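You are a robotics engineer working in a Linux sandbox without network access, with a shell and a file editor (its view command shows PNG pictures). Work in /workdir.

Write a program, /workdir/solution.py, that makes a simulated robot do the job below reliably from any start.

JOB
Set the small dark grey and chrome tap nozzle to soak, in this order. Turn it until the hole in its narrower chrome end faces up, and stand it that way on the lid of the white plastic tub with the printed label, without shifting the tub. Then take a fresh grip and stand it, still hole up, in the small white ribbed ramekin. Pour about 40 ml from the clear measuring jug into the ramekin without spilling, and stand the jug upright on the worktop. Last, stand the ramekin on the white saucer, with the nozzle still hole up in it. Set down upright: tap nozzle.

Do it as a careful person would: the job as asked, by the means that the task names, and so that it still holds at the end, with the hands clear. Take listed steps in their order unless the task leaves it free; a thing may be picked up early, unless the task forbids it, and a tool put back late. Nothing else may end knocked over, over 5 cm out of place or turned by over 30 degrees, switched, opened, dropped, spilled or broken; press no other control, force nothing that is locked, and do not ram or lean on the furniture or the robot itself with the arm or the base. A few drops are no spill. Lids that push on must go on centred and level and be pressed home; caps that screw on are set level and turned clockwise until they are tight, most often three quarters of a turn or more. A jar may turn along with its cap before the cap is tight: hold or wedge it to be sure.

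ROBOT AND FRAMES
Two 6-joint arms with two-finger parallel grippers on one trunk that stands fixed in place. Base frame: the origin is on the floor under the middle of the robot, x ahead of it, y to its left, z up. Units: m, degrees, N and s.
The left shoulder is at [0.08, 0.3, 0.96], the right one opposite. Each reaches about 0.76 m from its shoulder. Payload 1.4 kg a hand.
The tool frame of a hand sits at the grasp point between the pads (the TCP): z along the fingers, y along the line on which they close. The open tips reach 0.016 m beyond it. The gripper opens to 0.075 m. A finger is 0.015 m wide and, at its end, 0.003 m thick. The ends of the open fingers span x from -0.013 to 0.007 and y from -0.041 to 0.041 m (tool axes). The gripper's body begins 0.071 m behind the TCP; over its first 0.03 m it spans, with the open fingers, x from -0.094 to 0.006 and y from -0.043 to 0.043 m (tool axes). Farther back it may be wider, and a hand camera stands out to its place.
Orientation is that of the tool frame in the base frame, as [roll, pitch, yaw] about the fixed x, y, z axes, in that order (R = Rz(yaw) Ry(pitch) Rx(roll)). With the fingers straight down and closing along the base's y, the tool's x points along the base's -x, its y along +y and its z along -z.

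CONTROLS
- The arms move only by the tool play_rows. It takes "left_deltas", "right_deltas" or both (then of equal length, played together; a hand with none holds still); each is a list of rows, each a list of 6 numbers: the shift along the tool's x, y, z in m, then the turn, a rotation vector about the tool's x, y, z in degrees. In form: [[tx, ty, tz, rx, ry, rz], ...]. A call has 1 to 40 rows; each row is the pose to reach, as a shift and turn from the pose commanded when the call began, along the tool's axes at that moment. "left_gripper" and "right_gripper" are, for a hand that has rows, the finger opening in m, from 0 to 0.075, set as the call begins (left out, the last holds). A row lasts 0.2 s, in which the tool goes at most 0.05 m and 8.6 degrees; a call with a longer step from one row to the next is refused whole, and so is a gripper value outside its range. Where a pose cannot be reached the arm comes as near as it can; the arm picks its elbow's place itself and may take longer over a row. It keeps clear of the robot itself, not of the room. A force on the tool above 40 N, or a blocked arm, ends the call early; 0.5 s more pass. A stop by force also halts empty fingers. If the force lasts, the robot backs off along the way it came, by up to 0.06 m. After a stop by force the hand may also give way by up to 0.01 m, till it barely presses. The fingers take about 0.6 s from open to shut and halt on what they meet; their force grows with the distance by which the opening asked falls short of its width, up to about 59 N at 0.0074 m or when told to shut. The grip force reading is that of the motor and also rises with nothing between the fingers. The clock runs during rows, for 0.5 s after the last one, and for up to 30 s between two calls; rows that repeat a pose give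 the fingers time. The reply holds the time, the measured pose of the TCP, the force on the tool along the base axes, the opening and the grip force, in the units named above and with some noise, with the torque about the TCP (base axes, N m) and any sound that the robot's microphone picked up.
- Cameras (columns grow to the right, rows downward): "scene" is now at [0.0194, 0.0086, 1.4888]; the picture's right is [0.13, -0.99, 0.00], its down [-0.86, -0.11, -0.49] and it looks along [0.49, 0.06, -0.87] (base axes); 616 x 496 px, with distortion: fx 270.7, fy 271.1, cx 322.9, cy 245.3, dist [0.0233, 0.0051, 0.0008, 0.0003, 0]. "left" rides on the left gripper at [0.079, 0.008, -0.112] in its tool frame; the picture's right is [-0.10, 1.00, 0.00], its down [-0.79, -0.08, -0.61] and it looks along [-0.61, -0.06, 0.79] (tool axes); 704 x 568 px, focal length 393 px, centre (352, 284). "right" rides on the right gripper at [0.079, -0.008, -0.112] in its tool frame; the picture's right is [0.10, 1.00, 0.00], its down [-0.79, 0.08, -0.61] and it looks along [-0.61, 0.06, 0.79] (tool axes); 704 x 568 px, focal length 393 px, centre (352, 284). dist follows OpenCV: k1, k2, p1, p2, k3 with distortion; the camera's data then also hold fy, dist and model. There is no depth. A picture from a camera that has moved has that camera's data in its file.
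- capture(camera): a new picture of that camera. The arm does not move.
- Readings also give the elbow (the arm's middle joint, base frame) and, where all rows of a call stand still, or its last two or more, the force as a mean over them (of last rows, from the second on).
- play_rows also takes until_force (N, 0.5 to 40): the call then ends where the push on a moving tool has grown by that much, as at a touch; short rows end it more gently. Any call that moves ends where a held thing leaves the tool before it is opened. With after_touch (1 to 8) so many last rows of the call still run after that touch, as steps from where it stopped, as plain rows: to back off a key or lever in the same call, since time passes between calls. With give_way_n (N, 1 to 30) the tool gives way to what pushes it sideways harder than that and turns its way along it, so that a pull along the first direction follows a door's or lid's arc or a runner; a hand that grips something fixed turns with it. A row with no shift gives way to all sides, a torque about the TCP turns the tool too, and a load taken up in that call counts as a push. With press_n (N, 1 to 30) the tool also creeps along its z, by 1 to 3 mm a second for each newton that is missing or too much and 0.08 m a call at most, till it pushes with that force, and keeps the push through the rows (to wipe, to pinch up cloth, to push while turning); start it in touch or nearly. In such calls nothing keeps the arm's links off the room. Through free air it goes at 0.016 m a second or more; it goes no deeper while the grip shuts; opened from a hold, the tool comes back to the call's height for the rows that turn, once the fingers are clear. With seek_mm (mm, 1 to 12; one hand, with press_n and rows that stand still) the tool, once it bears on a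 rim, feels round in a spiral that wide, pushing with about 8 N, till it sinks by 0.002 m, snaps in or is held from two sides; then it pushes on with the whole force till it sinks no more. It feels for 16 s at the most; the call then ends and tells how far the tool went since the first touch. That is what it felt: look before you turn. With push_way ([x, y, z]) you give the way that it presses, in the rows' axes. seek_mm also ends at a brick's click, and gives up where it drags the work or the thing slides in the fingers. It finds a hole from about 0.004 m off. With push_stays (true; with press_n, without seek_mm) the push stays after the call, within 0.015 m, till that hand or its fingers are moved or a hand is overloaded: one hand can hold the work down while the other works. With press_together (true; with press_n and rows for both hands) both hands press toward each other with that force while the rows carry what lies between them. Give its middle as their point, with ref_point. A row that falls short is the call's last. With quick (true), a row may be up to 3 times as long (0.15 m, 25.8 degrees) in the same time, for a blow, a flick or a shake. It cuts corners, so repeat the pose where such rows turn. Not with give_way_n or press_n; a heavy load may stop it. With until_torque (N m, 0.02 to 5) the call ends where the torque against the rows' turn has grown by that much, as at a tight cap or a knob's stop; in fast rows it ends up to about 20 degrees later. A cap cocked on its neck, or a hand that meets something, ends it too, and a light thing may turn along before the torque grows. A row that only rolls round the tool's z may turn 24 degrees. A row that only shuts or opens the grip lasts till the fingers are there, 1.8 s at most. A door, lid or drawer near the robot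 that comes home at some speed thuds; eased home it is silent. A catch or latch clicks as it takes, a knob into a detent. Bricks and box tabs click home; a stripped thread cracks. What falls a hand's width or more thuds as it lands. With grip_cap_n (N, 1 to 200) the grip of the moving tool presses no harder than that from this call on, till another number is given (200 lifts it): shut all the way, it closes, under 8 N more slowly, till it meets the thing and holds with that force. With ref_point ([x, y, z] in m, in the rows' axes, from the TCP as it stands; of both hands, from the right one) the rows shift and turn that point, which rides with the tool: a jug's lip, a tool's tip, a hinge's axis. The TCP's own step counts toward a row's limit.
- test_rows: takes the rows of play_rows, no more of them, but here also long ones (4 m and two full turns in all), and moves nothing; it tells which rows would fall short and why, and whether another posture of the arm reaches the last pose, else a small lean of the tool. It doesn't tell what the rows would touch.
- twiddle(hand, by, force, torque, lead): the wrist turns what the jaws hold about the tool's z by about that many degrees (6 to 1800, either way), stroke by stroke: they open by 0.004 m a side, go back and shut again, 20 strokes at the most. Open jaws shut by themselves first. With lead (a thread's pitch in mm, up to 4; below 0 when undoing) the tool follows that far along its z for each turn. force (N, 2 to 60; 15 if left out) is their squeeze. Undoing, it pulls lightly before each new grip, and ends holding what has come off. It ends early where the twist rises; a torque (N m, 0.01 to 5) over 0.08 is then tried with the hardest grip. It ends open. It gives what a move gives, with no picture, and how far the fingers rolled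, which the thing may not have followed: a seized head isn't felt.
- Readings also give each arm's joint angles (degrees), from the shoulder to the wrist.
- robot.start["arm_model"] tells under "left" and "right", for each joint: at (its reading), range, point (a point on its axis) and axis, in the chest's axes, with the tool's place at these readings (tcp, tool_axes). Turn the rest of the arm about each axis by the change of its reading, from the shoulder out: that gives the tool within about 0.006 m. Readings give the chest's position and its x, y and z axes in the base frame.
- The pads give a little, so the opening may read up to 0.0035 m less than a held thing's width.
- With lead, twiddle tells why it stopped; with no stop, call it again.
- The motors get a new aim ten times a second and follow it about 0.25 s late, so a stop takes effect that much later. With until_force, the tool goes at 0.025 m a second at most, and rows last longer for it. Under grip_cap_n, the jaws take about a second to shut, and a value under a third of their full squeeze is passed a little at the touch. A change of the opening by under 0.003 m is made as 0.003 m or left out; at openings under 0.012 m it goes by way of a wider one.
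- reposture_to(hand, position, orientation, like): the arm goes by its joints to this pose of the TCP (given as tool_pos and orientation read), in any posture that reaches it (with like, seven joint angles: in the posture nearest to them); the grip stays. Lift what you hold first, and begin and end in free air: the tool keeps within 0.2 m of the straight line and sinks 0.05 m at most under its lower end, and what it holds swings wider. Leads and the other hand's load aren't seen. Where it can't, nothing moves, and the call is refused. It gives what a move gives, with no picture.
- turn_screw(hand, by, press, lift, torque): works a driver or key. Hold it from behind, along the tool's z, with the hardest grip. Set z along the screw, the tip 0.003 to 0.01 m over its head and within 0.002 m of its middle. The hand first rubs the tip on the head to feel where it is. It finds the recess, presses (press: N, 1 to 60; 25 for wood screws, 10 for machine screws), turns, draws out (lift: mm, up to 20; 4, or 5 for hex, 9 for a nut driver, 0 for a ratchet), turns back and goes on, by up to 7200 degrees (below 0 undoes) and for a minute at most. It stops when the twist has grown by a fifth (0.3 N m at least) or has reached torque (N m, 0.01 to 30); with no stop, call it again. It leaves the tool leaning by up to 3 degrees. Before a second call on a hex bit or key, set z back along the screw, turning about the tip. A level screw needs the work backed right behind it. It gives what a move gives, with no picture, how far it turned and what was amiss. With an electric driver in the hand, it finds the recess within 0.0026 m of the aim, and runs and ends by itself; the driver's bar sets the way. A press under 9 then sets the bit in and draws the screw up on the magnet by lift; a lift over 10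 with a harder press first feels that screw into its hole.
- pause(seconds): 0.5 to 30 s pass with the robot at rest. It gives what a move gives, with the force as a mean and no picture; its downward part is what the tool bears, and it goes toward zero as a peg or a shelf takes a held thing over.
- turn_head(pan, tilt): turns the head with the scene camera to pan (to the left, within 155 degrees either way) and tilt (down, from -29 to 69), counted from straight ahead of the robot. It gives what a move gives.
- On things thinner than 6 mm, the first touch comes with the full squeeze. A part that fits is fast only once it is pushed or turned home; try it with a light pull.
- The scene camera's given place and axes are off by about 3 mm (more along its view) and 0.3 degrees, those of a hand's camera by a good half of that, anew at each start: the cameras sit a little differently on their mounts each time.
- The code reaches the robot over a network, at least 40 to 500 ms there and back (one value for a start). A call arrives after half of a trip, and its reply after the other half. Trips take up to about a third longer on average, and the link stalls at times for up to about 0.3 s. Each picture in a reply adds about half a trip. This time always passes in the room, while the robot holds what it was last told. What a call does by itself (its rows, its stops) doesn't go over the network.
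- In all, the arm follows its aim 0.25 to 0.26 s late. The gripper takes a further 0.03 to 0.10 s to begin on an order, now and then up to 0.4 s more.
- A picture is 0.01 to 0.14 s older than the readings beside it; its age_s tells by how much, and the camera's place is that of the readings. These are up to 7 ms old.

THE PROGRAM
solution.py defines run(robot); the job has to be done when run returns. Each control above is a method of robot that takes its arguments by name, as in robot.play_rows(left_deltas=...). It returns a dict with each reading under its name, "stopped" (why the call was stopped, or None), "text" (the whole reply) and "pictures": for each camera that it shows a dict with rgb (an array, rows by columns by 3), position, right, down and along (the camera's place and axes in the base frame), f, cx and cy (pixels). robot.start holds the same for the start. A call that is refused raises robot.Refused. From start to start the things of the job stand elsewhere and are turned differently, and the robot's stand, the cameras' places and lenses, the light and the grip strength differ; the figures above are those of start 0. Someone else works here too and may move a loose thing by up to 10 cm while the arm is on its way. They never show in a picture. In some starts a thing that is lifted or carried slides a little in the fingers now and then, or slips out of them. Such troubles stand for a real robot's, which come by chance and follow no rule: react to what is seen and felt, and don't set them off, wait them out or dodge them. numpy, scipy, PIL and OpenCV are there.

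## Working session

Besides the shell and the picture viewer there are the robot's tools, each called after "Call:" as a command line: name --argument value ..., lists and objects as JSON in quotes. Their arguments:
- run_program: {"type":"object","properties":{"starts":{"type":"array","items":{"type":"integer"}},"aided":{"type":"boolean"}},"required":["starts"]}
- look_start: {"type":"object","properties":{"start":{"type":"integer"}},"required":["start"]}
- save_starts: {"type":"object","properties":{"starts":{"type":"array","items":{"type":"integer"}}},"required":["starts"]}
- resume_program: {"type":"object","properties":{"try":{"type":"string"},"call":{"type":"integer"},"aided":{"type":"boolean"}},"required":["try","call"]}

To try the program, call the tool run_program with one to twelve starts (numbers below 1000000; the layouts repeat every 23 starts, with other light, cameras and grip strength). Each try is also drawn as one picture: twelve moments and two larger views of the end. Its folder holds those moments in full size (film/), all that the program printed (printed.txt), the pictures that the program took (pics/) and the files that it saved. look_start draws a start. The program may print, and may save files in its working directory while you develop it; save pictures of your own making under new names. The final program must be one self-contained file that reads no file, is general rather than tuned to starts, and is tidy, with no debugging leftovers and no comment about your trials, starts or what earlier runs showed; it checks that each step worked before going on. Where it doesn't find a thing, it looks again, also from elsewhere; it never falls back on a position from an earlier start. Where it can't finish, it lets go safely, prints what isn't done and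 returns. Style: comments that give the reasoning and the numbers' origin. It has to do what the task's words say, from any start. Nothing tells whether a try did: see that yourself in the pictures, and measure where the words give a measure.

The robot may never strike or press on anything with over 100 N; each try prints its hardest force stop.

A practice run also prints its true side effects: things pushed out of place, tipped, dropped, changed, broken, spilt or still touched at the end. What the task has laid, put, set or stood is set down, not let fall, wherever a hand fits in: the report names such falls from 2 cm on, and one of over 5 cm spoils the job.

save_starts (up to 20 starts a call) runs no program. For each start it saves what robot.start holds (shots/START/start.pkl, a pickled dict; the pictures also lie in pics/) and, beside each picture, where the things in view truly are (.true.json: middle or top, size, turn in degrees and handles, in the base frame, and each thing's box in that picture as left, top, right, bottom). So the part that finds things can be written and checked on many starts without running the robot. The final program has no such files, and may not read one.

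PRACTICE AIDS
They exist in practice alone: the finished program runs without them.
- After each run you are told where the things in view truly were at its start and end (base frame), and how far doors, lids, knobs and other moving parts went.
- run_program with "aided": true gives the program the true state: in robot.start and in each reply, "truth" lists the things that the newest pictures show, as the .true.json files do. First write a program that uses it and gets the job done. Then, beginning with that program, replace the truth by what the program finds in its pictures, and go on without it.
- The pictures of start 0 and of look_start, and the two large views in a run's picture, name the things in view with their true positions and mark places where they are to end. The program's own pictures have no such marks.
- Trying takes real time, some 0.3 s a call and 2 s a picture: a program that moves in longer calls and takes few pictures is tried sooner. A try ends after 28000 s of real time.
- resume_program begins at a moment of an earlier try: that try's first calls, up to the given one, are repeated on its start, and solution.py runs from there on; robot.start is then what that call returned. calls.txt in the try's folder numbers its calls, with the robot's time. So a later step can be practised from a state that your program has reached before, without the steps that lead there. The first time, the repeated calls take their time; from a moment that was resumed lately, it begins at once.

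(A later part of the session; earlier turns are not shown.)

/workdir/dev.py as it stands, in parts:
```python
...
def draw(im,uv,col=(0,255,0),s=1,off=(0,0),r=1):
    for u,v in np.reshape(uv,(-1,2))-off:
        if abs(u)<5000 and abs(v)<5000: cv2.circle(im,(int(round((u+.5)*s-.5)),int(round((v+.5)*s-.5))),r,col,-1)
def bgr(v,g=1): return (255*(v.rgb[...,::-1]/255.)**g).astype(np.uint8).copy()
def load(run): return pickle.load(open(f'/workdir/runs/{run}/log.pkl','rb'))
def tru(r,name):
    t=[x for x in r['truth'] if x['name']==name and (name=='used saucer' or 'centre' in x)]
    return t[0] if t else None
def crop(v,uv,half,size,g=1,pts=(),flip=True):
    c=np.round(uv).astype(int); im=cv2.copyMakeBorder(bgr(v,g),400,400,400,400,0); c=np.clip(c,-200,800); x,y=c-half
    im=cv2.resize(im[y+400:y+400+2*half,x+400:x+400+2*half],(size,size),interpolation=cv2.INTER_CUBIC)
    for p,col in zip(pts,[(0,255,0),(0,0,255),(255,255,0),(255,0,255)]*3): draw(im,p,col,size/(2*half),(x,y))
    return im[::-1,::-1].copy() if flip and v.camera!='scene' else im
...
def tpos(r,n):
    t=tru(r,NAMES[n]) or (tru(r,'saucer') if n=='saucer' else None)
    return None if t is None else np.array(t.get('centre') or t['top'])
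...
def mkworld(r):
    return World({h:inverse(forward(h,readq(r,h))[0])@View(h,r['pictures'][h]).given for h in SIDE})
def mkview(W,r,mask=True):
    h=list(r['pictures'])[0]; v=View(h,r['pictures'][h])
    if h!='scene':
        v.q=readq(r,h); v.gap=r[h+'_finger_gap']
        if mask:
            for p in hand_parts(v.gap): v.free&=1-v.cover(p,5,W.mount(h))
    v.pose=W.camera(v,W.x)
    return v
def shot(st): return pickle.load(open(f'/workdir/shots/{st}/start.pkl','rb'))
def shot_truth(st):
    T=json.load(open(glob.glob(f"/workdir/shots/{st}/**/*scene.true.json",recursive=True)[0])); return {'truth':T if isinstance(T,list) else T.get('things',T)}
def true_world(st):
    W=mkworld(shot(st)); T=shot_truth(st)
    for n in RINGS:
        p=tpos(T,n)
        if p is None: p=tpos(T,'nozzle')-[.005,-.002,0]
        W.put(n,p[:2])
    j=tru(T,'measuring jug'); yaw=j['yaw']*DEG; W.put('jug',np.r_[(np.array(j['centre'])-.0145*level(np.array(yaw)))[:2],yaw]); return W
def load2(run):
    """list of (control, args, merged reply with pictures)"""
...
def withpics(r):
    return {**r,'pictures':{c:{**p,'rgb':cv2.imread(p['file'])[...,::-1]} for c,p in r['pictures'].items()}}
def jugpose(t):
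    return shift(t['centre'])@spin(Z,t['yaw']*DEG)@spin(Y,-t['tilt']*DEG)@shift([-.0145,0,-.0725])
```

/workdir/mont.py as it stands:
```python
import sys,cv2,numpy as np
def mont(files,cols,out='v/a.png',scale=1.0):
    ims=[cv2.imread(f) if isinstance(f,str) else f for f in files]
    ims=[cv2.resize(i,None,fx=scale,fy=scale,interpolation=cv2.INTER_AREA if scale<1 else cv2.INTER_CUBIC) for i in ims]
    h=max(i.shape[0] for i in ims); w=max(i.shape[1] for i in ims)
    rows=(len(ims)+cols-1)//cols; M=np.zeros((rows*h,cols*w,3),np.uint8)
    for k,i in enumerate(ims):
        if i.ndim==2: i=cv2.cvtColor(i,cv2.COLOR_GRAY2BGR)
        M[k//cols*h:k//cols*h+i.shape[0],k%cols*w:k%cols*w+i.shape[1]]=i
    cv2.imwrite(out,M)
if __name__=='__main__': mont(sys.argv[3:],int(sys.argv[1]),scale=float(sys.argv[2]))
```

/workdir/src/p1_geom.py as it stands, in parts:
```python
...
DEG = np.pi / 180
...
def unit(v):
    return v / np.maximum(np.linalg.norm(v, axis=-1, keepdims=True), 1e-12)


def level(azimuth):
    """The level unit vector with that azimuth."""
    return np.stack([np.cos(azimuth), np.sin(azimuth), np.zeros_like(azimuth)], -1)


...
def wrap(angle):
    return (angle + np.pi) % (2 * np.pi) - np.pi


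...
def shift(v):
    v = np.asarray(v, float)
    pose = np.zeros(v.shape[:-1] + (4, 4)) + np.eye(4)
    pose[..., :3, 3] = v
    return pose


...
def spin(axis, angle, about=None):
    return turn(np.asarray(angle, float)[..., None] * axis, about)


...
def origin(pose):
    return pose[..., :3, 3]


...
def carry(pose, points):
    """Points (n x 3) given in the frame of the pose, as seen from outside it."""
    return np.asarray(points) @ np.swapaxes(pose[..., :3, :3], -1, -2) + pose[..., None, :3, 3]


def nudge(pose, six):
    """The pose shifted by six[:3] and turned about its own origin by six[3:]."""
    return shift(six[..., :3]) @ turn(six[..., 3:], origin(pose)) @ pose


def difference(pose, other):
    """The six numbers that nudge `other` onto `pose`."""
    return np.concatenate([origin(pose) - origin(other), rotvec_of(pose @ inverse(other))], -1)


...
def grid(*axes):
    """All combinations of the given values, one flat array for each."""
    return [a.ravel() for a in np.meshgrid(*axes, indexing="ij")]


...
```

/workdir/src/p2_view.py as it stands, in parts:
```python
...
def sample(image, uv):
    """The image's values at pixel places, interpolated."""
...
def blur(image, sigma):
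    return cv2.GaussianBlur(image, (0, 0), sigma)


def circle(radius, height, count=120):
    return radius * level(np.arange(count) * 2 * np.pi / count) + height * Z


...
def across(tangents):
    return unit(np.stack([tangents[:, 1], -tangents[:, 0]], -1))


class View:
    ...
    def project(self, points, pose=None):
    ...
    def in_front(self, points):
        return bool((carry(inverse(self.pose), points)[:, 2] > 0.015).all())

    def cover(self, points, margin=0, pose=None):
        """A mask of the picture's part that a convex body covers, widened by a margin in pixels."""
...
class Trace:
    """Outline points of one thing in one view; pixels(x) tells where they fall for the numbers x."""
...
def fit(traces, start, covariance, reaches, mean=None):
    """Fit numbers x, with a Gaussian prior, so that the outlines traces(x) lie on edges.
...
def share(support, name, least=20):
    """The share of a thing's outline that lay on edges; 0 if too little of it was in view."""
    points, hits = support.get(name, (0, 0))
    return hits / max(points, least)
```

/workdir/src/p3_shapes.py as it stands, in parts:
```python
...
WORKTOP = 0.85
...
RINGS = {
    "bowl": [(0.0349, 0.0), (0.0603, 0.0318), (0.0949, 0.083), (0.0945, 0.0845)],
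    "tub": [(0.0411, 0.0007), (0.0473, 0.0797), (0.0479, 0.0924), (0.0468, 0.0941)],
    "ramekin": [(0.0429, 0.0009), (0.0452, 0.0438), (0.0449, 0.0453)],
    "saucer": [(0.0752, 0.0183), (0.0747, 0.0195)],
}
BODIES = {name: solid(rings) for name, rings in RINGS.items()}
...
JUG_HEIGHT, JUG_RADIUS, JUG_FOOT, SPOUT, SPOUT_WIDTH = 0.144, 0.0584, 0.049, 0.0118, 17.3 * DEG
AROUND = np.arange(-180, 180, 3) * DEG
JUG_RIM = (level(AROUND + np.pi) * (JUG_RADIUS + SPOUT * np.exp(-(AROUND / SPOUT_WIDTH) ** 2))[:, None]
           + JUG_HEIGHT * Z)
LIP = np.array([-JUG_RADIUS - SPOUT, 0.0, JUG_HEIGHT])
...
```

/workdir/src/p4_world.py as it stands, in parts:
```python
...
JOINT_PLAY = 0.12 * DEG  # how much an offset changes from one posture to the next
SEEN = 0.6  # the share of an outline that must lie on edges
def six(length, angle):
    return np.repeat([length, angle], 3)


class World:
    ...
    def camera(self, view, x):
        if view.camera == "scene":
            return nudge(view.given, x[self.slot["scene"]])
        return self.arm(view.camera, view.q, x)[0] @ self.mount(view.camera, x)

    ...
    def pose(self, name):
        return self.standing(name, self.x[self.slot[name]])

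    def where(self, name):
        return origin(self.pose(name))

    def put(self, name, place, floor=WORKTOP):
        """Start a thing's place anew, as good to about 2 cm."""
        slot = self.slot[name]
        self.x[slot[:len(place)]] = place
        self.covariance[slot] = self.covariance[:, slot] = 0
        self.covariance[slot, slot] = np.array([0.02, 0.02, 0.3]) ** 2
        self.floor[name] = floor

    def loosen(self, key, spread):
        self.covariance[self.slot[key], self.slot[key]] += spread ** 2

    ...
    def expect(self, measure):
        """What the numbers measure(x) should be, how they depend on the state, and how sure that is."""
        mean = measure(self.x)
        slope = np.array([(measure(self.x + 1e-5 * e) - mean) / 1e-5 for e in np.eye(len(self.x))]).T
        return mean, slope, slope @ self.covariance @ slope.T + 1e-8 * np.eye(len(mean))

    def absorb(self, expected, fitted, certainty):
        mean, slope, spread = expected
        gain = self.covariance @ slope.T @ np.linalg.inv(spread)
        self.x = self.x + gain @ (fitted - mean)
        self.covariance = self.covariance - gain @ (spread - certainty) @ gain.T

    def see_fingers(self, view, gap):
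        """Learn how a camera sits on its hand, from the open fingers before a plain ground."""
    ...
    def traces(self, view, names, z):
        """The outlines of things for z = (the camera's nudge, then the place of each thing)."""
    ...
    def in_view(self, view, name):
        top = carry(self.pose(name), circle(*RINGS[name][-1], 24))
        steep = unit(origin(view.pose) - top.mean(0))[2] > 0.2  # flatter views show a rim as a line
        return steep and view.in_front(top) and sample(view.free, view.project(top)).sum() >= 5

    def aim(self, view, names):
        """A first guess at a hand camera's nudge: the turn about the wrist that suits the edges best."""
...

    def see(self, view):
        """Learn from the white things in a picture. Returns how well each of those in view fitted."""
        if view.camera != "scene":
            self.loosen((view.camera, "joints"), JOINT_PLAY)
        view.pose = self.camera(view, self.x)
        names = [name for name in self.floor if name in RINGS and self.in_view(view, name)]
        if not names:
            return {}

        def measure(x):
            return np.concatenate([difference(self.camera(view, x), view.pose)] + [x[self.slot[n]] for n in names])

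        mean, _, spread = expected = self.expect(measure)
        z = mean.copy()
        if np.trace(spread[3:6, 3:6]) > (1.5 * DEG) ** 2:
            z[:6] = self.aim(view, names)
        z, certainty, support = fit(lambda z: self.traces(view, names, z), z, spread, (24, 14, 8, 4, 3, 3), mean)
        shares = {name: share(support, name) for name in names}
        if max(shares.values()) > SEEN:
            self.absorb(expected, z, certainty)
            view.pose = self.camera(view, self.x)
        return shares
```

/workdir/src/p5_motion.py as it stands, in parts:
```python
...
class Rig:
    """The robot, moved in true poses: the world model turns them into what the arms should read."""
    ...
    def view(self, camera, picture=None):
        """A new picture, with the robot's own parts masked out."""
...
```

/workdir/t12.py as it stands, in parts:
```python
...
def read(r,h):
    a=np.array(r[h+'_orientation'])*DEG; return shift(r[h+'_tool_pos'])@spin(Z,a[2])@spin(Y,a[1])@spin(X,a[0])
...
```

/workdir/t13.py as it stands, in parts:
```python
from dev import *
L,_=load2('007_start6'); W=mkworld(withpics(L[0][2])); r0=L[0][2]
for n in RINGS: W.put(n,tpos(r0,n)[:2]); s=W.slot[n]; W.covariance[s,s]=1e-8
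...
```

View /workdir/v/a.png

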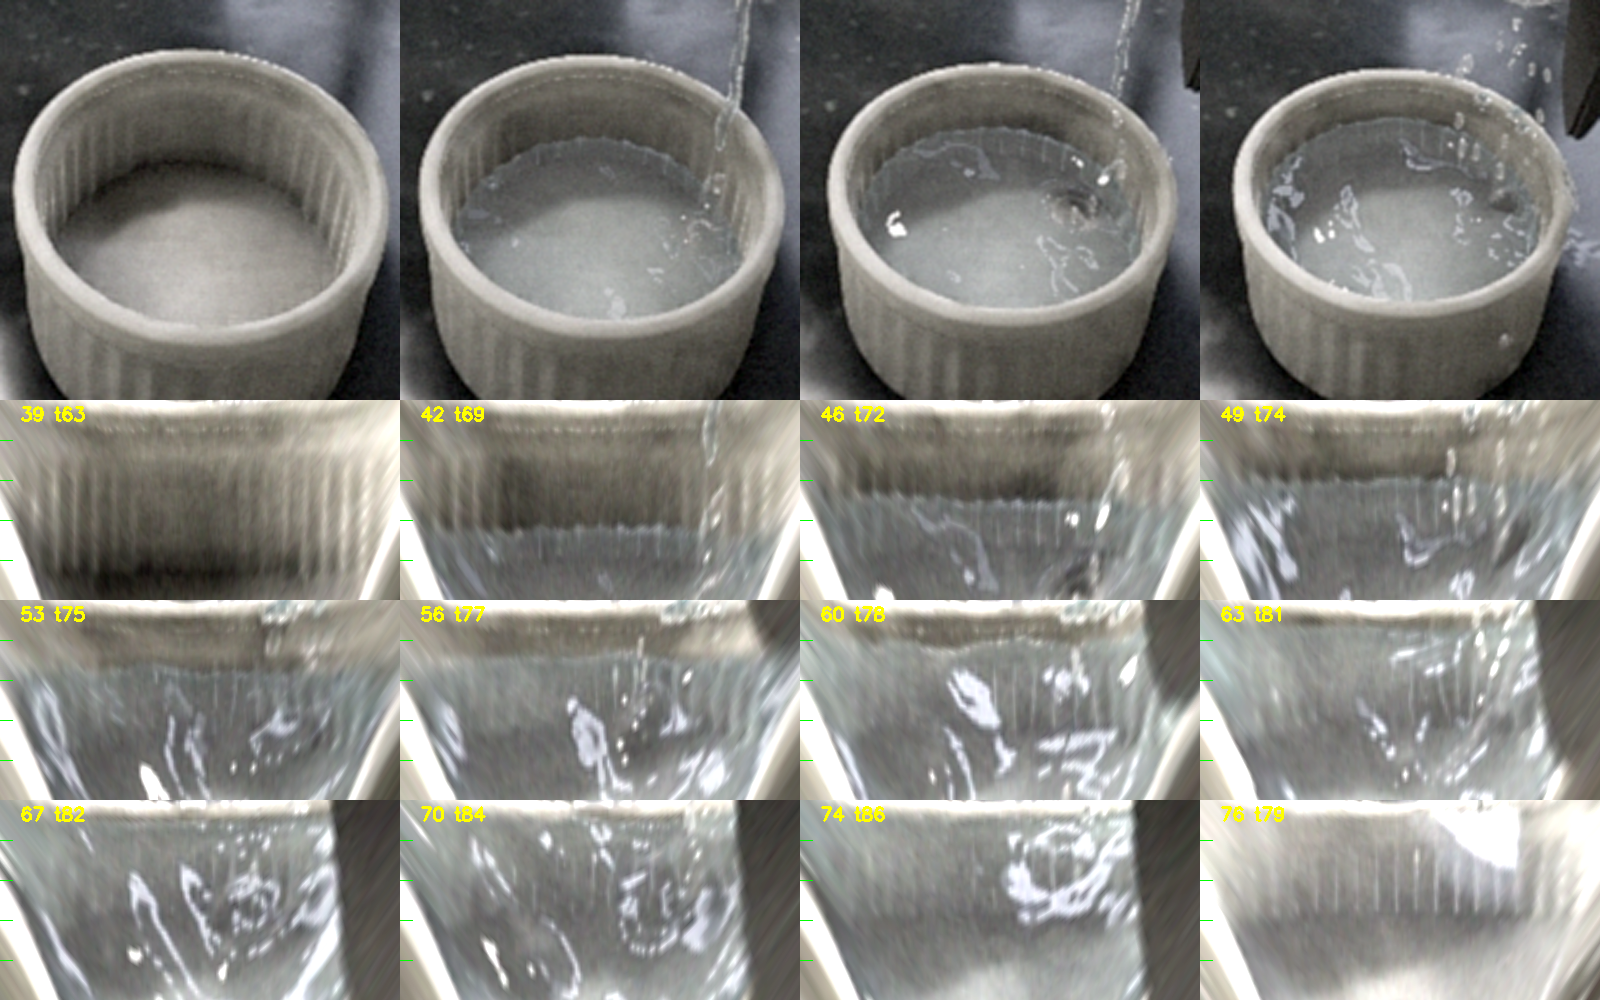

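```bash
cd /workdir
python3 - <<'EOF'
s=open('src/p4_world.py').read()
a=s.index('    def see(self, view):')
s=s[:a]+'''    def match(self, view, names, nudged, slack, reaches):
        """Fit the camera and the named things, each allowed to lie off its place by a further `slack`."""
        def measure(x):
            return np.concatenate([difference(self.camera(view, x), view.pose)] + [x[self.slot[n]] for n in names])

        mean, _, spread = expected = self.expect(measure)
        spread = spread + np.diag([0] * 6 + [slack ** 2] * 3 * len(names))
        start = np.append(nudged, mean[6:])
        z, certainty, support = fit(lambda z: self.traces(view, names, z), start, spread, reaches, mean)
        return expected, z, certainty, {name: share(support, name) for name in names}

    def see(self, view):
        """Learn from the white things in a picture. Returns the names of those that it confirms."""
        if view.camera != "scene":
            self.loosen((view.camera, "joints"), JOINT_PLAY)
        view.pose = self.camera(view, self.x)
        names = [name for name in self.floor if name in RINGS and self.in_view(view, name)]
        if not names:
            return []
        spread = self.expect(lambda x: difference(self.camera(view, x), view.pose))[2]
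        unsure = np.trace(spread[3:, 3:]) > (1.5 * DEG) ** 2
        nudged = self.aim(view, names) if unsure else np.zeros(6)

        # First let each thing go where its edges are, so that one that was moved can't mislead.
        (mean, _, _), z, certainty, shares = self.match(view, names, nudged, 0.0 if unsure else 0.01, (20, 12, 7, 4, 3))
        seen = [name for name in names if shares[name] > SEEN]
        for k, name in enumerate(names):
            place = slice(6 + 3 * k, 8 + 3 * k)
            doubt = np.sqrt(np.trace(certainty[place, place]))
            if name in seen and np.linalg.norm(z[place] - mean[place]) > 0.004 + 2 * doubt:
                self.put(name, z[place], self.floor[name])
        if seen:
            expected, z, certainty, shares = self.match(view, seen, z[:6], 0.0, (12, 6, 3, 3))
            seen = [name for name in seen if shares[name] > SEEN]
        if seen:
            self.absorb(expected, z, certainty)
            view.pose = self.camera(view, self.x)
        return seen


'''
open('src/p4_world.py','w').write(s)
EOF
cat > src/p4b_find.py <<'EOF'
# ---------------------------------------------------------------- finding things
# An outline is swept over many places for a rough score; the best few are then fitted properly.

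def places_about(middle, half, step):
    """A level grid of places; `half` is its half width, or a pair of them."""
    x, y = grid(*(np.arange(-h, h + step / 2, step) for h in np.broadcast_to(half, 2)))
    return middle + np.column_stack([x, y, 0 * x])


def pixel_size(view, point):
    return np.linalg.norm(point - origin(view.pose)) / view.focal[0]


def slopes(view, sigma):
    """Steps in brightness as a field of gradients, scaled so that a doubling gives about 0.3."""
    smooth = blur(np.log(view.grey + 20), sigma) * sigma
    return np.dstack([np.gradient(smooth, axis=1), np.gradient(smooth, axis=0)]) * view.free[..., None]


def ridges(view, sigma):
    """Thin light lines as a field that gives their strength when dotted with squares(normal)."""
    down, right = np.gradient(blur(np.log(view.grey + 20), sigma))
    field = -sigma ** 2 * np.dstack([np.gradient(right, axis=1), np.gradient(right, axis=0), np.gradient(down, axis=0)])
    return field * (view.free / (1 + (sigma * np.hypot(down, right) / 0.06) ** 2))[..., None]  # a step is no line


def squares(normals):
    x, y = np.moveaxis(normals, -1, 0)
    return np.stack([x * x, 2 * x * y, y * y], -1)


def loop_normals(uv):
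    return across(np.roll(uv, -1, 0) - np.roll(uv, 1, 0))


def sweep(view, field, points, weights, places, cap):
    """The mean response of an outline at each place; the cap keeps a few strong edges from winning."""
    return np.concatenate([np.clip((sample(field, view.project(points + chunk[:, None])) * weights).sum(-1),
                                   -cap, cap).mean(-1) / cap
                           for chunk in np.array_split(places, len(places) // 10000 + 1)])


def peaks(places, score, count, apart):
    score, found = score.copy(), []
    for _ in range(count):
        found.append(places[score.argmax()])
        score[np.linalg.norm(places - found[-1], axis=1) < apart] = -np.inf
    return found


def find_white(world, view, name, middle, half):
    """Seek a white thing on the worktop. Tells whether it was found."""
    step = 0.004
    places = places_about(middle, half, step)
    for other in set(world.floor) & set(RINGS) - {name}:  # it can't stand inside another
        apart = RINGS[name][0][0] + RINGS[other][0][0] - 0.01
        places = places[np.linalg.norm((places - world.where(other))[:, :2], axis=1) > apart]
    top = circle(*RINGS[name][-1], 32)
    field = slopes(view, max(1.2, 0.7 * step / pixel_size(view, middle)))
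    score = sweep(view, field, top, loop_normals(view.project(top + middle)), places, 0.2)
    best = 0.75, None  # a new place needs better proof than a known one
    for place in peaks(places, score, 6, 0.02):
        if not view.in_front(top + place):
            continue
        start = np.append(np.zeros(6), place)
        spread = np.diag(np.append(six(0.002, 0.1 * DEG), [0.01] * 3) ** 2)
        z, _, support = fit(lambda z: world.traces(view, [name], z), start, spread, (8, 5, 3, 3))
        if share(support, name, 26) > best[0]:
            best = share(support, name, 26), z[6:8]
    if best[1] is not None:
        world.put(name, best[1])
    return best[1] is not None


# ---- the jug: its rim shows as a thin light line, its scale as red print

def rim_trace(view, pose_of, z):
    def pixels(z):
        return view.project(carry(pose_of(z), JUG_RIM))

    uv = pixels(z)
    clear = sample(view.free, uv) > 0
    return Trace("rim", view, lambda z: pixels(z)[clear], loop_normals(uv)[clear], "line", 5.0)


def find_rim(view, middle, half):
    """The place of the jug's foot that suits its round rim best, and a score from 0 to 1."""
    step = 0.0025
    places = places_about(middle, half, step)
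    rim = circle(JUG_RADIUS, JUG_HEIGHT, 48)
    field = ridges(view, max(0.9, 0.6 * step / pixel_size(view, middle + JUG_HEIGHT * Z)))
    score = sweep(view, field, rim, squares(loop_normals(view.project(rim + middle))), places, 0.02)
    return places[score.argmax()], score.max()


TURNS = np.arange(-180, 180, 4) * DEG


def turn_votes(view, foot):
    """For each of TURNS, how strongly spout, handle and scale speak for it, in standard deviations."""
    poses = shift(foot) @ spin(Z, TURNS)
    field = ridges(view, max(0.9, 0.001 / pixel_size(view, foot)))

    def lines(points):
        uv = view.project(carry(poses, points))
        normals = across(np.gradient(uv, axis=1).reshape(-1, 2)).reshape(uv.shape)
        return np.clip((sample(field, uv) * squares(normals)).sum(-1), -0.03, 0.03).mean(-1)

    bulge = JUG_RIM[np.abs(AROUND) < 1.3 * SPOUT_WIDTH]
    spout = lines(bulge) - lines(unit(bulge * [1, 1, 0]) * JUG_RADIUS + JUG_HEIGHT * Z)
    red, green, blue = np.moveaxis(np.log(view.rgb + 20), -1, 0)
    redness = red - np.maximum(green, blue)
    redness = np.clip(redness - blur(redness, 6) - 0.04, 0, 0.15) * view.free
    around, height = grid(np.arange(-110, -69, 2) * DEG, np.arange(0.02, 0.125, 0.002))
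    marks = level(around) * np.interp(height, [0, JUG_HEIGHT], [JUG_FOOT, JUG_RADIUS])[:, None] + height[:, None] * Z
    scale = sample(redness, view.project(carry(poses, marks))).mean(-1)
    return spout, scale


EOF
cat > t14.py <<'EOF'
from dev import *
def survey(W,v):
    out={}
    for n in ('bowl','saucer','tub','ramekin'):
        out[n]=find_white(W,v,n,np.array([.6,-.05,WORKTOP]),(.3,.52))
    return out
V=[(f'park{st}',W,mkview(W,[r for t,r in L if t=='scene'][0]),L[0][1]) for st in (0,1,2,4,6,8,9,10) for L in [load(f'006_start{st}')] for W in [mkworld(L[0][1])]]
class R0:
    def __init__(s,st): s.start=shot(st)
for st in range(40):
    rig=Rig(R0(st)); V.append((st,rig.world,rig.view('scene',rig.robot.start['pictures']['scene']),shot_truth(st)))
for name,W,v,T in V:
    t0=time.time(); o=survey(W,v); t1=time.time(); seen=W.see(v); c,sc=find_rim(v,np.array([.55,0,WORKTOP]),(.2,.45))
    j=tru(T,'measuring jug'); jc=np.array(j['centre'])-.0145*level(np.array(j['yaw']*DEG))
    print(name,{n:(round(np.linalg.norm((W.where(n)-tpos(T,n))[:2])*1e3) if o[n] and tpos(T,n) is not None else o[n]) for n in o},len(seen),'jug',round(np.linalg.norm((c-jc)[:2])*1e3),round(sc,2),round(t1-t0,1),round(time.time()-t1,1))
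EOF
python3 t14.py
```

```text
park0 {'bowl': 8, 'saucer': 8, 'tub': 7, 'ramekin': 7} 4 jug 8 0.76 3.7 1.6
park1 {'bowl': 4, 'saucer': 4, 'tub': 4, 'ramekin': 4} 4 jug 4 0.67 2.5 1.4
park2 {'bowl': 3, 'saucer': 6, 'tub': 4, 'ramekin': 5} 4 jug 651 0.66 2.0 1.3
park4 {'bowl': 5, 'saucer': 4, 'tub': 4, 'ramekin': 4} 4 jug 632 0.65 2.8 1.0
park6 {'bowl': 0, 'saucer': 2, 'tub': 1, 'ramekin': 2} 4 jug 3 0.77 1.5 1.0
park8 {'bowl': 3, 'saucer': 3, 'tub': 2, 'ramekin': 2} 4 jug 682 0.67 1.8 1.1
park9 {'bowl': 4, 'saucer': 5, 'tub': 5, 'ramekin': 5} 4 jug 618 0.63 2.1 1.2
park10 {'bowl': 8, 'saucer': 8, 'tub': 7, 'ramekin': 7} 4 jug 7 0.76 1.8 1.0
0 {'bowl': 6, 'saucer': 7, 'tub': 6, 'ramekin': 6} 4 jug 629 0.61 1.9 1.0
1 {'bowl': 7, 'saucer': 5, 'tub': 6, 'ramekin': 5} 4 jug 648 0.59 1.9 1.0
2 {'bowl': 2, 'saucer': 4, 'tub': 3, 'ramekin': 4} 4 jug 647 0.66 1.9 1.1
3 {'bowl': 4, 'saucer': 4, 'tub': 3, 'ramekin': 3} 4 jug 637 0.61 1.6 1.0
4 {'bowl': 8, 'saucer': 7, 'tub': 6, 'ramekin': 6} 4 jug 633 0.63 1.9 1.1
5 {'bowl': 7, 'saucer': 7, 'tub': 5, 'ramekin': 6} 4 jug 596 0.61 1.5 0.9
6 {'bowl': 3, 'saucer': 2, 'tub': 1, 'ramekin': 2} 4 jug 597 0.63 2.2 1.4
7 {'bowl': 1, 'saucer': 1, 'tub': 1, 'ramekin': 1} 4 jug 2 0.75 2.6 1.4
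8 {'bowl': False, 'saucer': 5, 'tub': 4, 'ramekin': 3} 3 jug 683 0.66 2.5 1.3
9 {'bowl': 4, 'saucer': 5, 'tub': 5, 'ramekin': 5} 4 jug 615 0.61 2.1 0.9
10 {'bowl': 11, 'saucer': 11, 'tub': 9, 'ramekin': 9} 4 jug 8 0.72 1.4 0.8
11 {'bowl': 6, 'saucer': 5, 'tub': 4, 'ramekin': 2} 4 jug 7 0.68 1.3 0.8
12 {'bowl': 7, 'saucer': 7, 'tub': 6, 'ramekin': 5} 4 jug 5 0.7 1.7 1.0
13 {'bowl': 8, 'saucer': 2, 'tub': 4, 'ramekin': 1} 4 jug 644 0.59 1.7 1.1
14 {'bowl': 1, 'saucer': 2, 'tub': 1, 'ramekin': 2} 4 jug 1 0.76 1.8 1.1
15 {'bowl': 2, 'saucer': 4, 'tub': 3, 'ramekin': 4} 4 jug 555 0.64 1.5 0.9
16 {'bowl': 6, 'saucer': 8, 'tub': 5, 'ramekin': 5} 4 jug 511 0.6 1.7 1.0
17 {'bowl': 2, 'saucer': 3, 'tub': 2, 'ramekin': 2} 4 jug 605 0.61 1.6 0.9
18 {'bowl': 5, 'saucer': 5, 'tub': 5, 'ramekin': 6} 4 jug 658 0.6 2.0 1.0
19 {'bowl': 3, 'saucer': 6, 'tub': 5, 'ramekin': 5} 4 jug 590 0.63 1.8 1.0
20 {'bowl': 0, 'saucer': 1, 'tub': 1, 'ramekin': 1} 4 jug 1 0.78 1.8 1.2
21 {'bowl': 2, 'saucer': 3, 'tub': 2, 'ramekin': 2} 4 jug 5 0.72 1.4 0.9
22 {'bowl': 6, 'saucer': 6, 'tub': 5, 'ramekin': 5} 4 jug 599 0.66 1.9 1.1
23 {'bowl': 7, 'saucer': 5, 'tub': 5, 'ramekin': 4} 4 jug 641 0.6 1.8 1.2
24 {'bowl': 8, 'saucer': 6, 'tub': 6, 'ramekin': 6} 4 jug 641 0.63 2.3 1.6
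25 {'bowl': 4, 'saucer': 5, 'tub': 4, 'ramekin': 4} 4 jug 643 0.67 2.4 1.5
26 {'bowl': 3, 'saucer': 5, 'tub': 4, 'ramekin': 5} 4 jug 637 0.61 2.3 1.5
27 {'bowl': 3, 'saucer': 2, 'tub': 2, 'ramekin': 3} 4 jug 629 0.64 2.2 1.3
28 {'bowl': 6, 'saucer': 4, 'tub': 4, 'ramekin': 4} 4 jug 583 0.59 1.5 1.1
29 {'bowl': 1, 'saucer': 2, 'tub': 1, 'ramekin': 1} 4 jug 595 0.6 2.0 1.3
30 {'bowl': 5, 'saucer': 6, 'tub': 6, 'ramekin': 6} 4 jug 4 0.76 2.1 0.9
31 {'bowl': False, 'saucer': 1, 'tub': 1, 'ramekin': 1} 3 jug 678 0.63 1.6 1.1
32 {'bowl': 5, 'saucer': 6, 'tub': 5, 'ramekin': 5} 4 jug 616 0.58 2.0 1.1
33 {'bowl': 7, 'saucer': 6, 'tub': 4, 'ramekin': 4} 4 jug 4 0.72 2.0 1.1
34 {'bowl': 3, 'saucer': 3, 'tub': 2, 'ramekin': 3} 4 jug 3 0.67 1.8 1.0
35 {'bowl': 3, 'saucer': 4, 'tub': 3, 'ramekin': 4} 4 jug 3 0.6 1.8 1.2
36 {'bowl': 1, 'saucer': 2, 'tub': 2, 'ramekin': 2} 4 jug 638 0.64 2.1 1.1
37 {'bowl': 6, 'saucer': 7, 'tub': 6, 'ramekin': 6} 4 jug 5 0.78 2.1 1.1
38 {'bowl': 6, 'saucer': 7, 'tub': 6, 'ramekin': 6} 4 jug 557 0.64 2.0 1.3
39 {'bowl': 2, 'saucer': 3, 'tub': 2, 'ramekin': 2} 4 jug 506 0.61 2.2 1.1
```

```bash
cd /workdir && cat > t15.py <<'EOF'
from dev import *
V=pickle.load(open('jugviews.pkl','rb')); P=[]
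for st,tag,v,t in V:
    W=true_world(st)
    for n in RINGS: v.free&=1-v.cover(carry(W.pose(n),BODIES[n]),4)
    jc=W.where('jug'); yaw=W.x[W.slot['jug']][2]
    c,sc=find_rim(v,np.array([.55,0,WORKTOP]),(.2,.45)) if tag=='scene' else find_rim(v,jc+[.03,-.02,0],.13)
    def tr(z): return [rim_trace(v,lambda z:shift([z[0],z[1],WORKTOP])@spin(Z,z[2]),z)]
    sp,red=turn_votes(v,c)
    err=lambda s:round(wrap(TURNS[s.argmax()]-yaw)/DEG)
    far=lambda s:(s.max().round(4),s[abs(wrap(TURNS-TURNS[s.argmax()]))>35*DEG].max().round(4))
    z,cv,sup=fit(tr,np.r_[c[:2],TURNS[sp.argmax()]],np.diag([.004,.004,.1])**2,(5,3,3))
    print(st,tag,round(np.linalg.norm(c-jc)*1e3),round(sc,2),'spout',err(sp),*far(sp),'red',err(red),*far(red),'fit',round(wrap(z[2]-yaw)/DEG,1),sup)
EOF
python3 t15.py
```

```text
0 scene 7 0.76 spout 71 0.0008 0.0008 red 3 0.0143 0.0124 fit 70.1 {'rim': (120, 95)}
0 jugA 178 0.57 spout -101 0.0149 0.014 red 71 0.0019 1e-04 fit -102.8 {'rim': (120, 66)}
0 jugB 3 0.79 spout 3 0.0175 -0.0054 red -9 0.0214 0.0196 fit 0.6 {'rim': (120, 102)}
0 jugC 6 0.7 spout 3 0.0368 -0.0015 red 155 0.044 0.0359 fit 0.8 {'rim': (120, 92)}
1 scene 4 0.68 spout 3 0.0131 0.0003 red -1 0.0064 0.0007 fit 6.1 {'rim': (120, 102)}
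1 jugA 174 0.45 spout -49 0.0094 0.0093 red -153 0.0429 0.0348 fit -47.5 {'rim': (120, 57)}
1 jugB 6 0.81 spout -1 0.0117 -0.0024 red -1 0.0091 0.0012 fit -1.1 {'rim': (113, 109)}
1 jugC 4 0.81 spout -1 0.0281 -0.0054 red -165 0.0094 0.009 fit -3.4 {'rim': (120, 97)}
2 scene 648 0.67 spout 168 0.0099 0.0086 red -64 0.0012 0.0008 fit 170.7 {'rim': (120, 82)}
2 jugA 6 0.66 spout -4 0.0088 0.0056 red 0 0.0085 0.0016 fit -0.5 {'rim': (120, 93)}
2 jugB 6 0.81 spout 0 0.0216 -0.0092 red 0 0.01 0.0009 fit 0.5 {'rim': (120, 116)}
2 jugC 6 0.64 spout 0 0.0317 0.0027 red -4 0.0063 0.0059 fit 1.0 {'rim': (120, 84)}
4 scene 629 0.64 spout -119 0.0111 0.0094 red 57 0.0015 0.0015 fit -115.5 {'rim': (120, 81)}
4 jugA 146 0.49 spout -19 0.0198 0.0133 red 45 0.0002 0.0002 fit -17.0 {'rim': (120, 61)}
4 jugB 4 0.77 spout -3 0.0209 -0.0041 red 5 0.0304 0.0151 fit -0.4 {'rim': (120, 112)}
4 jugC 4 0.67 spout -3 0.021 0.0164 red 137 0.0133 0.0114 fit -0.4 {'rim': (120, 87)}
6 scene 3 0.78 spout 1 0.0346 -0.0118 red 5 0.0141 0.0034 fit 1.5 {'rim': (120, 108)}
6 jugA 4 0.57 spout 5 0.0201 0.0113 red 1 0.0039 0.0012 fit 2.5 {'rim': (101, 69)}
6 jugB 3 0.71 spout 1 0.0319 -0.001 red -3 0.0123 0.0011 fit 2.3 {'rim': (120, 96)}
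6 jugC 5 0.56 spout -3 0.012 0.0065 red -3 0.0148 0.0061 fit -1.7 {'rim': (120, 86)}
8 scene 678 0.66 spout 42 0.0081 0.0078 red 82 0.0039 0.0038 fit 40.2 {'rim': (120, 84)}
8 jugB 0 0.71 spout -2 0.0302 -0.004 red -2 0.0127 0.0026 fit 0.0 {'rim': (120, 117)}
9 scene 617 0.64 spout -26 0.01 0.0086 red 110 0.0042 0.0038 fit -23.9 {'rim': (120, 77)}
9 jugB 4 0.85 spout -2 0.0186 -0.0083 red -2 0.0238 0.0148 fit -0.5 {'rim': (115, 114)}
10 scene 4 0.77 spout 1 0.0238 0.0031 red -135 0.0006 1e-04 fit 0.9 {'rim': (120, 104)}
10 jugA 3 0.47 spout 1 0.0116 0.0025 red 1 0.0187 0.0116 fit 2.2 {'rim': (85, 70)}
10 jugB 2 0.78 spout -179 0.0102 0.0043 red -15 0.037 0.0203 fit -177.2 {'rim': (116, 80)}
10 jugC 6 0.6 spout 5 0.0206 0.003 red -43 0.0076 0.0033 fit 5.2 {'rim': (120, 78)}
```

```bash
cd /workdir && cat > t16.py <<'EOF'
from dev import *
V=pickle.load(open('jugviews.pkl','rb')); ims=[]
for st,tag,v,t in V:
    if tag!='scene' or st not in (2,8): continue
    W=true_world(st)
    for n in RINGS: v.free&=1-v.cover(carry(W.pose(n),BODIES[n]),4)
    c,sc=find_rim(v,np.array([.55,0,WORKTOP]),(.2,.45)); im=bgr(v); im[v.free==0]//=2; draw(im,v.project(c+circle(JUG_RADIUS,JUG_HEIGHT,24)),r=0); ims.append(im[80:300])
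mont(ims,1,scale=2.5)
EOF
python3 t16.py
```

```text
(no output)
```

View /workdir/v/a.png

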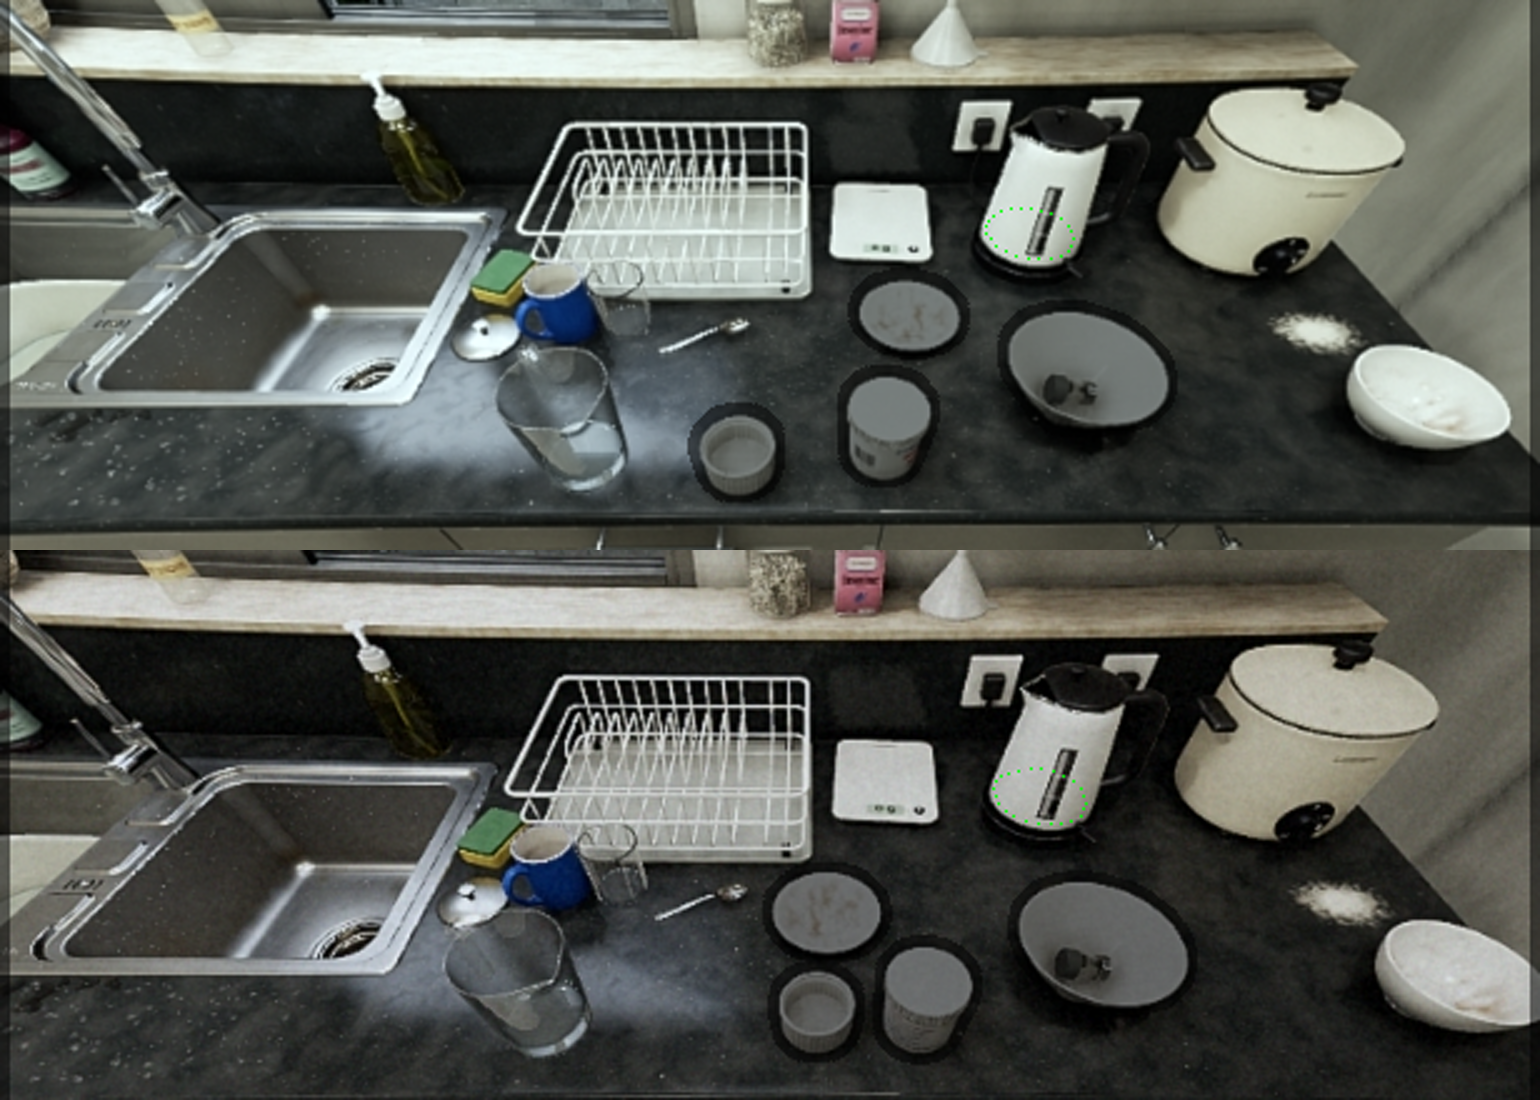

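```bash
cd /workdir && cat > t17.py <<'EOF'
from dev import *
L,_=load2('007_start6'); W=mkworld(withpics(L[0][2])); r0=L[0][2]
for n in RINGS: W.put(n,tpos(r0,n)[:2]); s=W.slot[n]; W.covariance[s,s]=1e-8
ims=[]
for i,(name,kw,r) in enumerate(L):
    if name!='capture' or 'right' not in r['pictures'] or i>49: continue
    r=withpics(r)
    if i in(7,8): v=mkview(W,r,False); W.see_fingers(v,v.gap); continue
    v=mkview(W,r); s=W.see(v)
    if i<39: continue
    P=jugpose(tru(r,'measuring jug')); M=P@shift(JUG_HEIGHT*Z)
    po=lambda z:nudge(M,z)@shift(-JUG_HEIGHT*Z)
    z,c,sup=fit(lambda z:[rim_trace(v,po,z)],np.zeros(6),np.diag(six(.006,3*DEG)**2),(14,8,5,3,3)); print(i,sup,z[:3]*1e3,z[3:]/DEG,(carry(po(z),LIP[None])-carry(P,LIP[None]))*1e3)
    uv=v.project(carry(P,LIP[None]))[0]+[0,60]
    ims+=[crop(v,uv,110,600,.7),crop(v,uv,110,600,.7,[v.project(carry(po(z),JUG_RIM)),v.project(carry(P,JUG_RIM))])]
mont(ims[:6],3)
EOF
python3 t17.py
```

```text
39 {'rim': (45, 29)} [ 4.8028 -1.4018 -1.8617] [-0.1305 -0.2876 -0.6   ] [[ 4.8733 -1.317  -1.9177]]
42 {'rim': (37, 22)} [ 2.1046 -3.9404  4.2865] [-1.4186 -1.1902  1.1121] [[ 3.8722 -5.8373  4.5114]]
46 {'rim': (36, 21)} [ 0.3031  2.0322 -1.0897] [ 1.2984  1.4988 -0.845 ] [[-1.6969  3.7395 -1.1344]]
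49 {'rim': (34, 17)} [-2.2648  2.1156  0.8008] [ 0.4921  0.645  -0.2217] [[-3.0861  2.7377  0.7873]]
```

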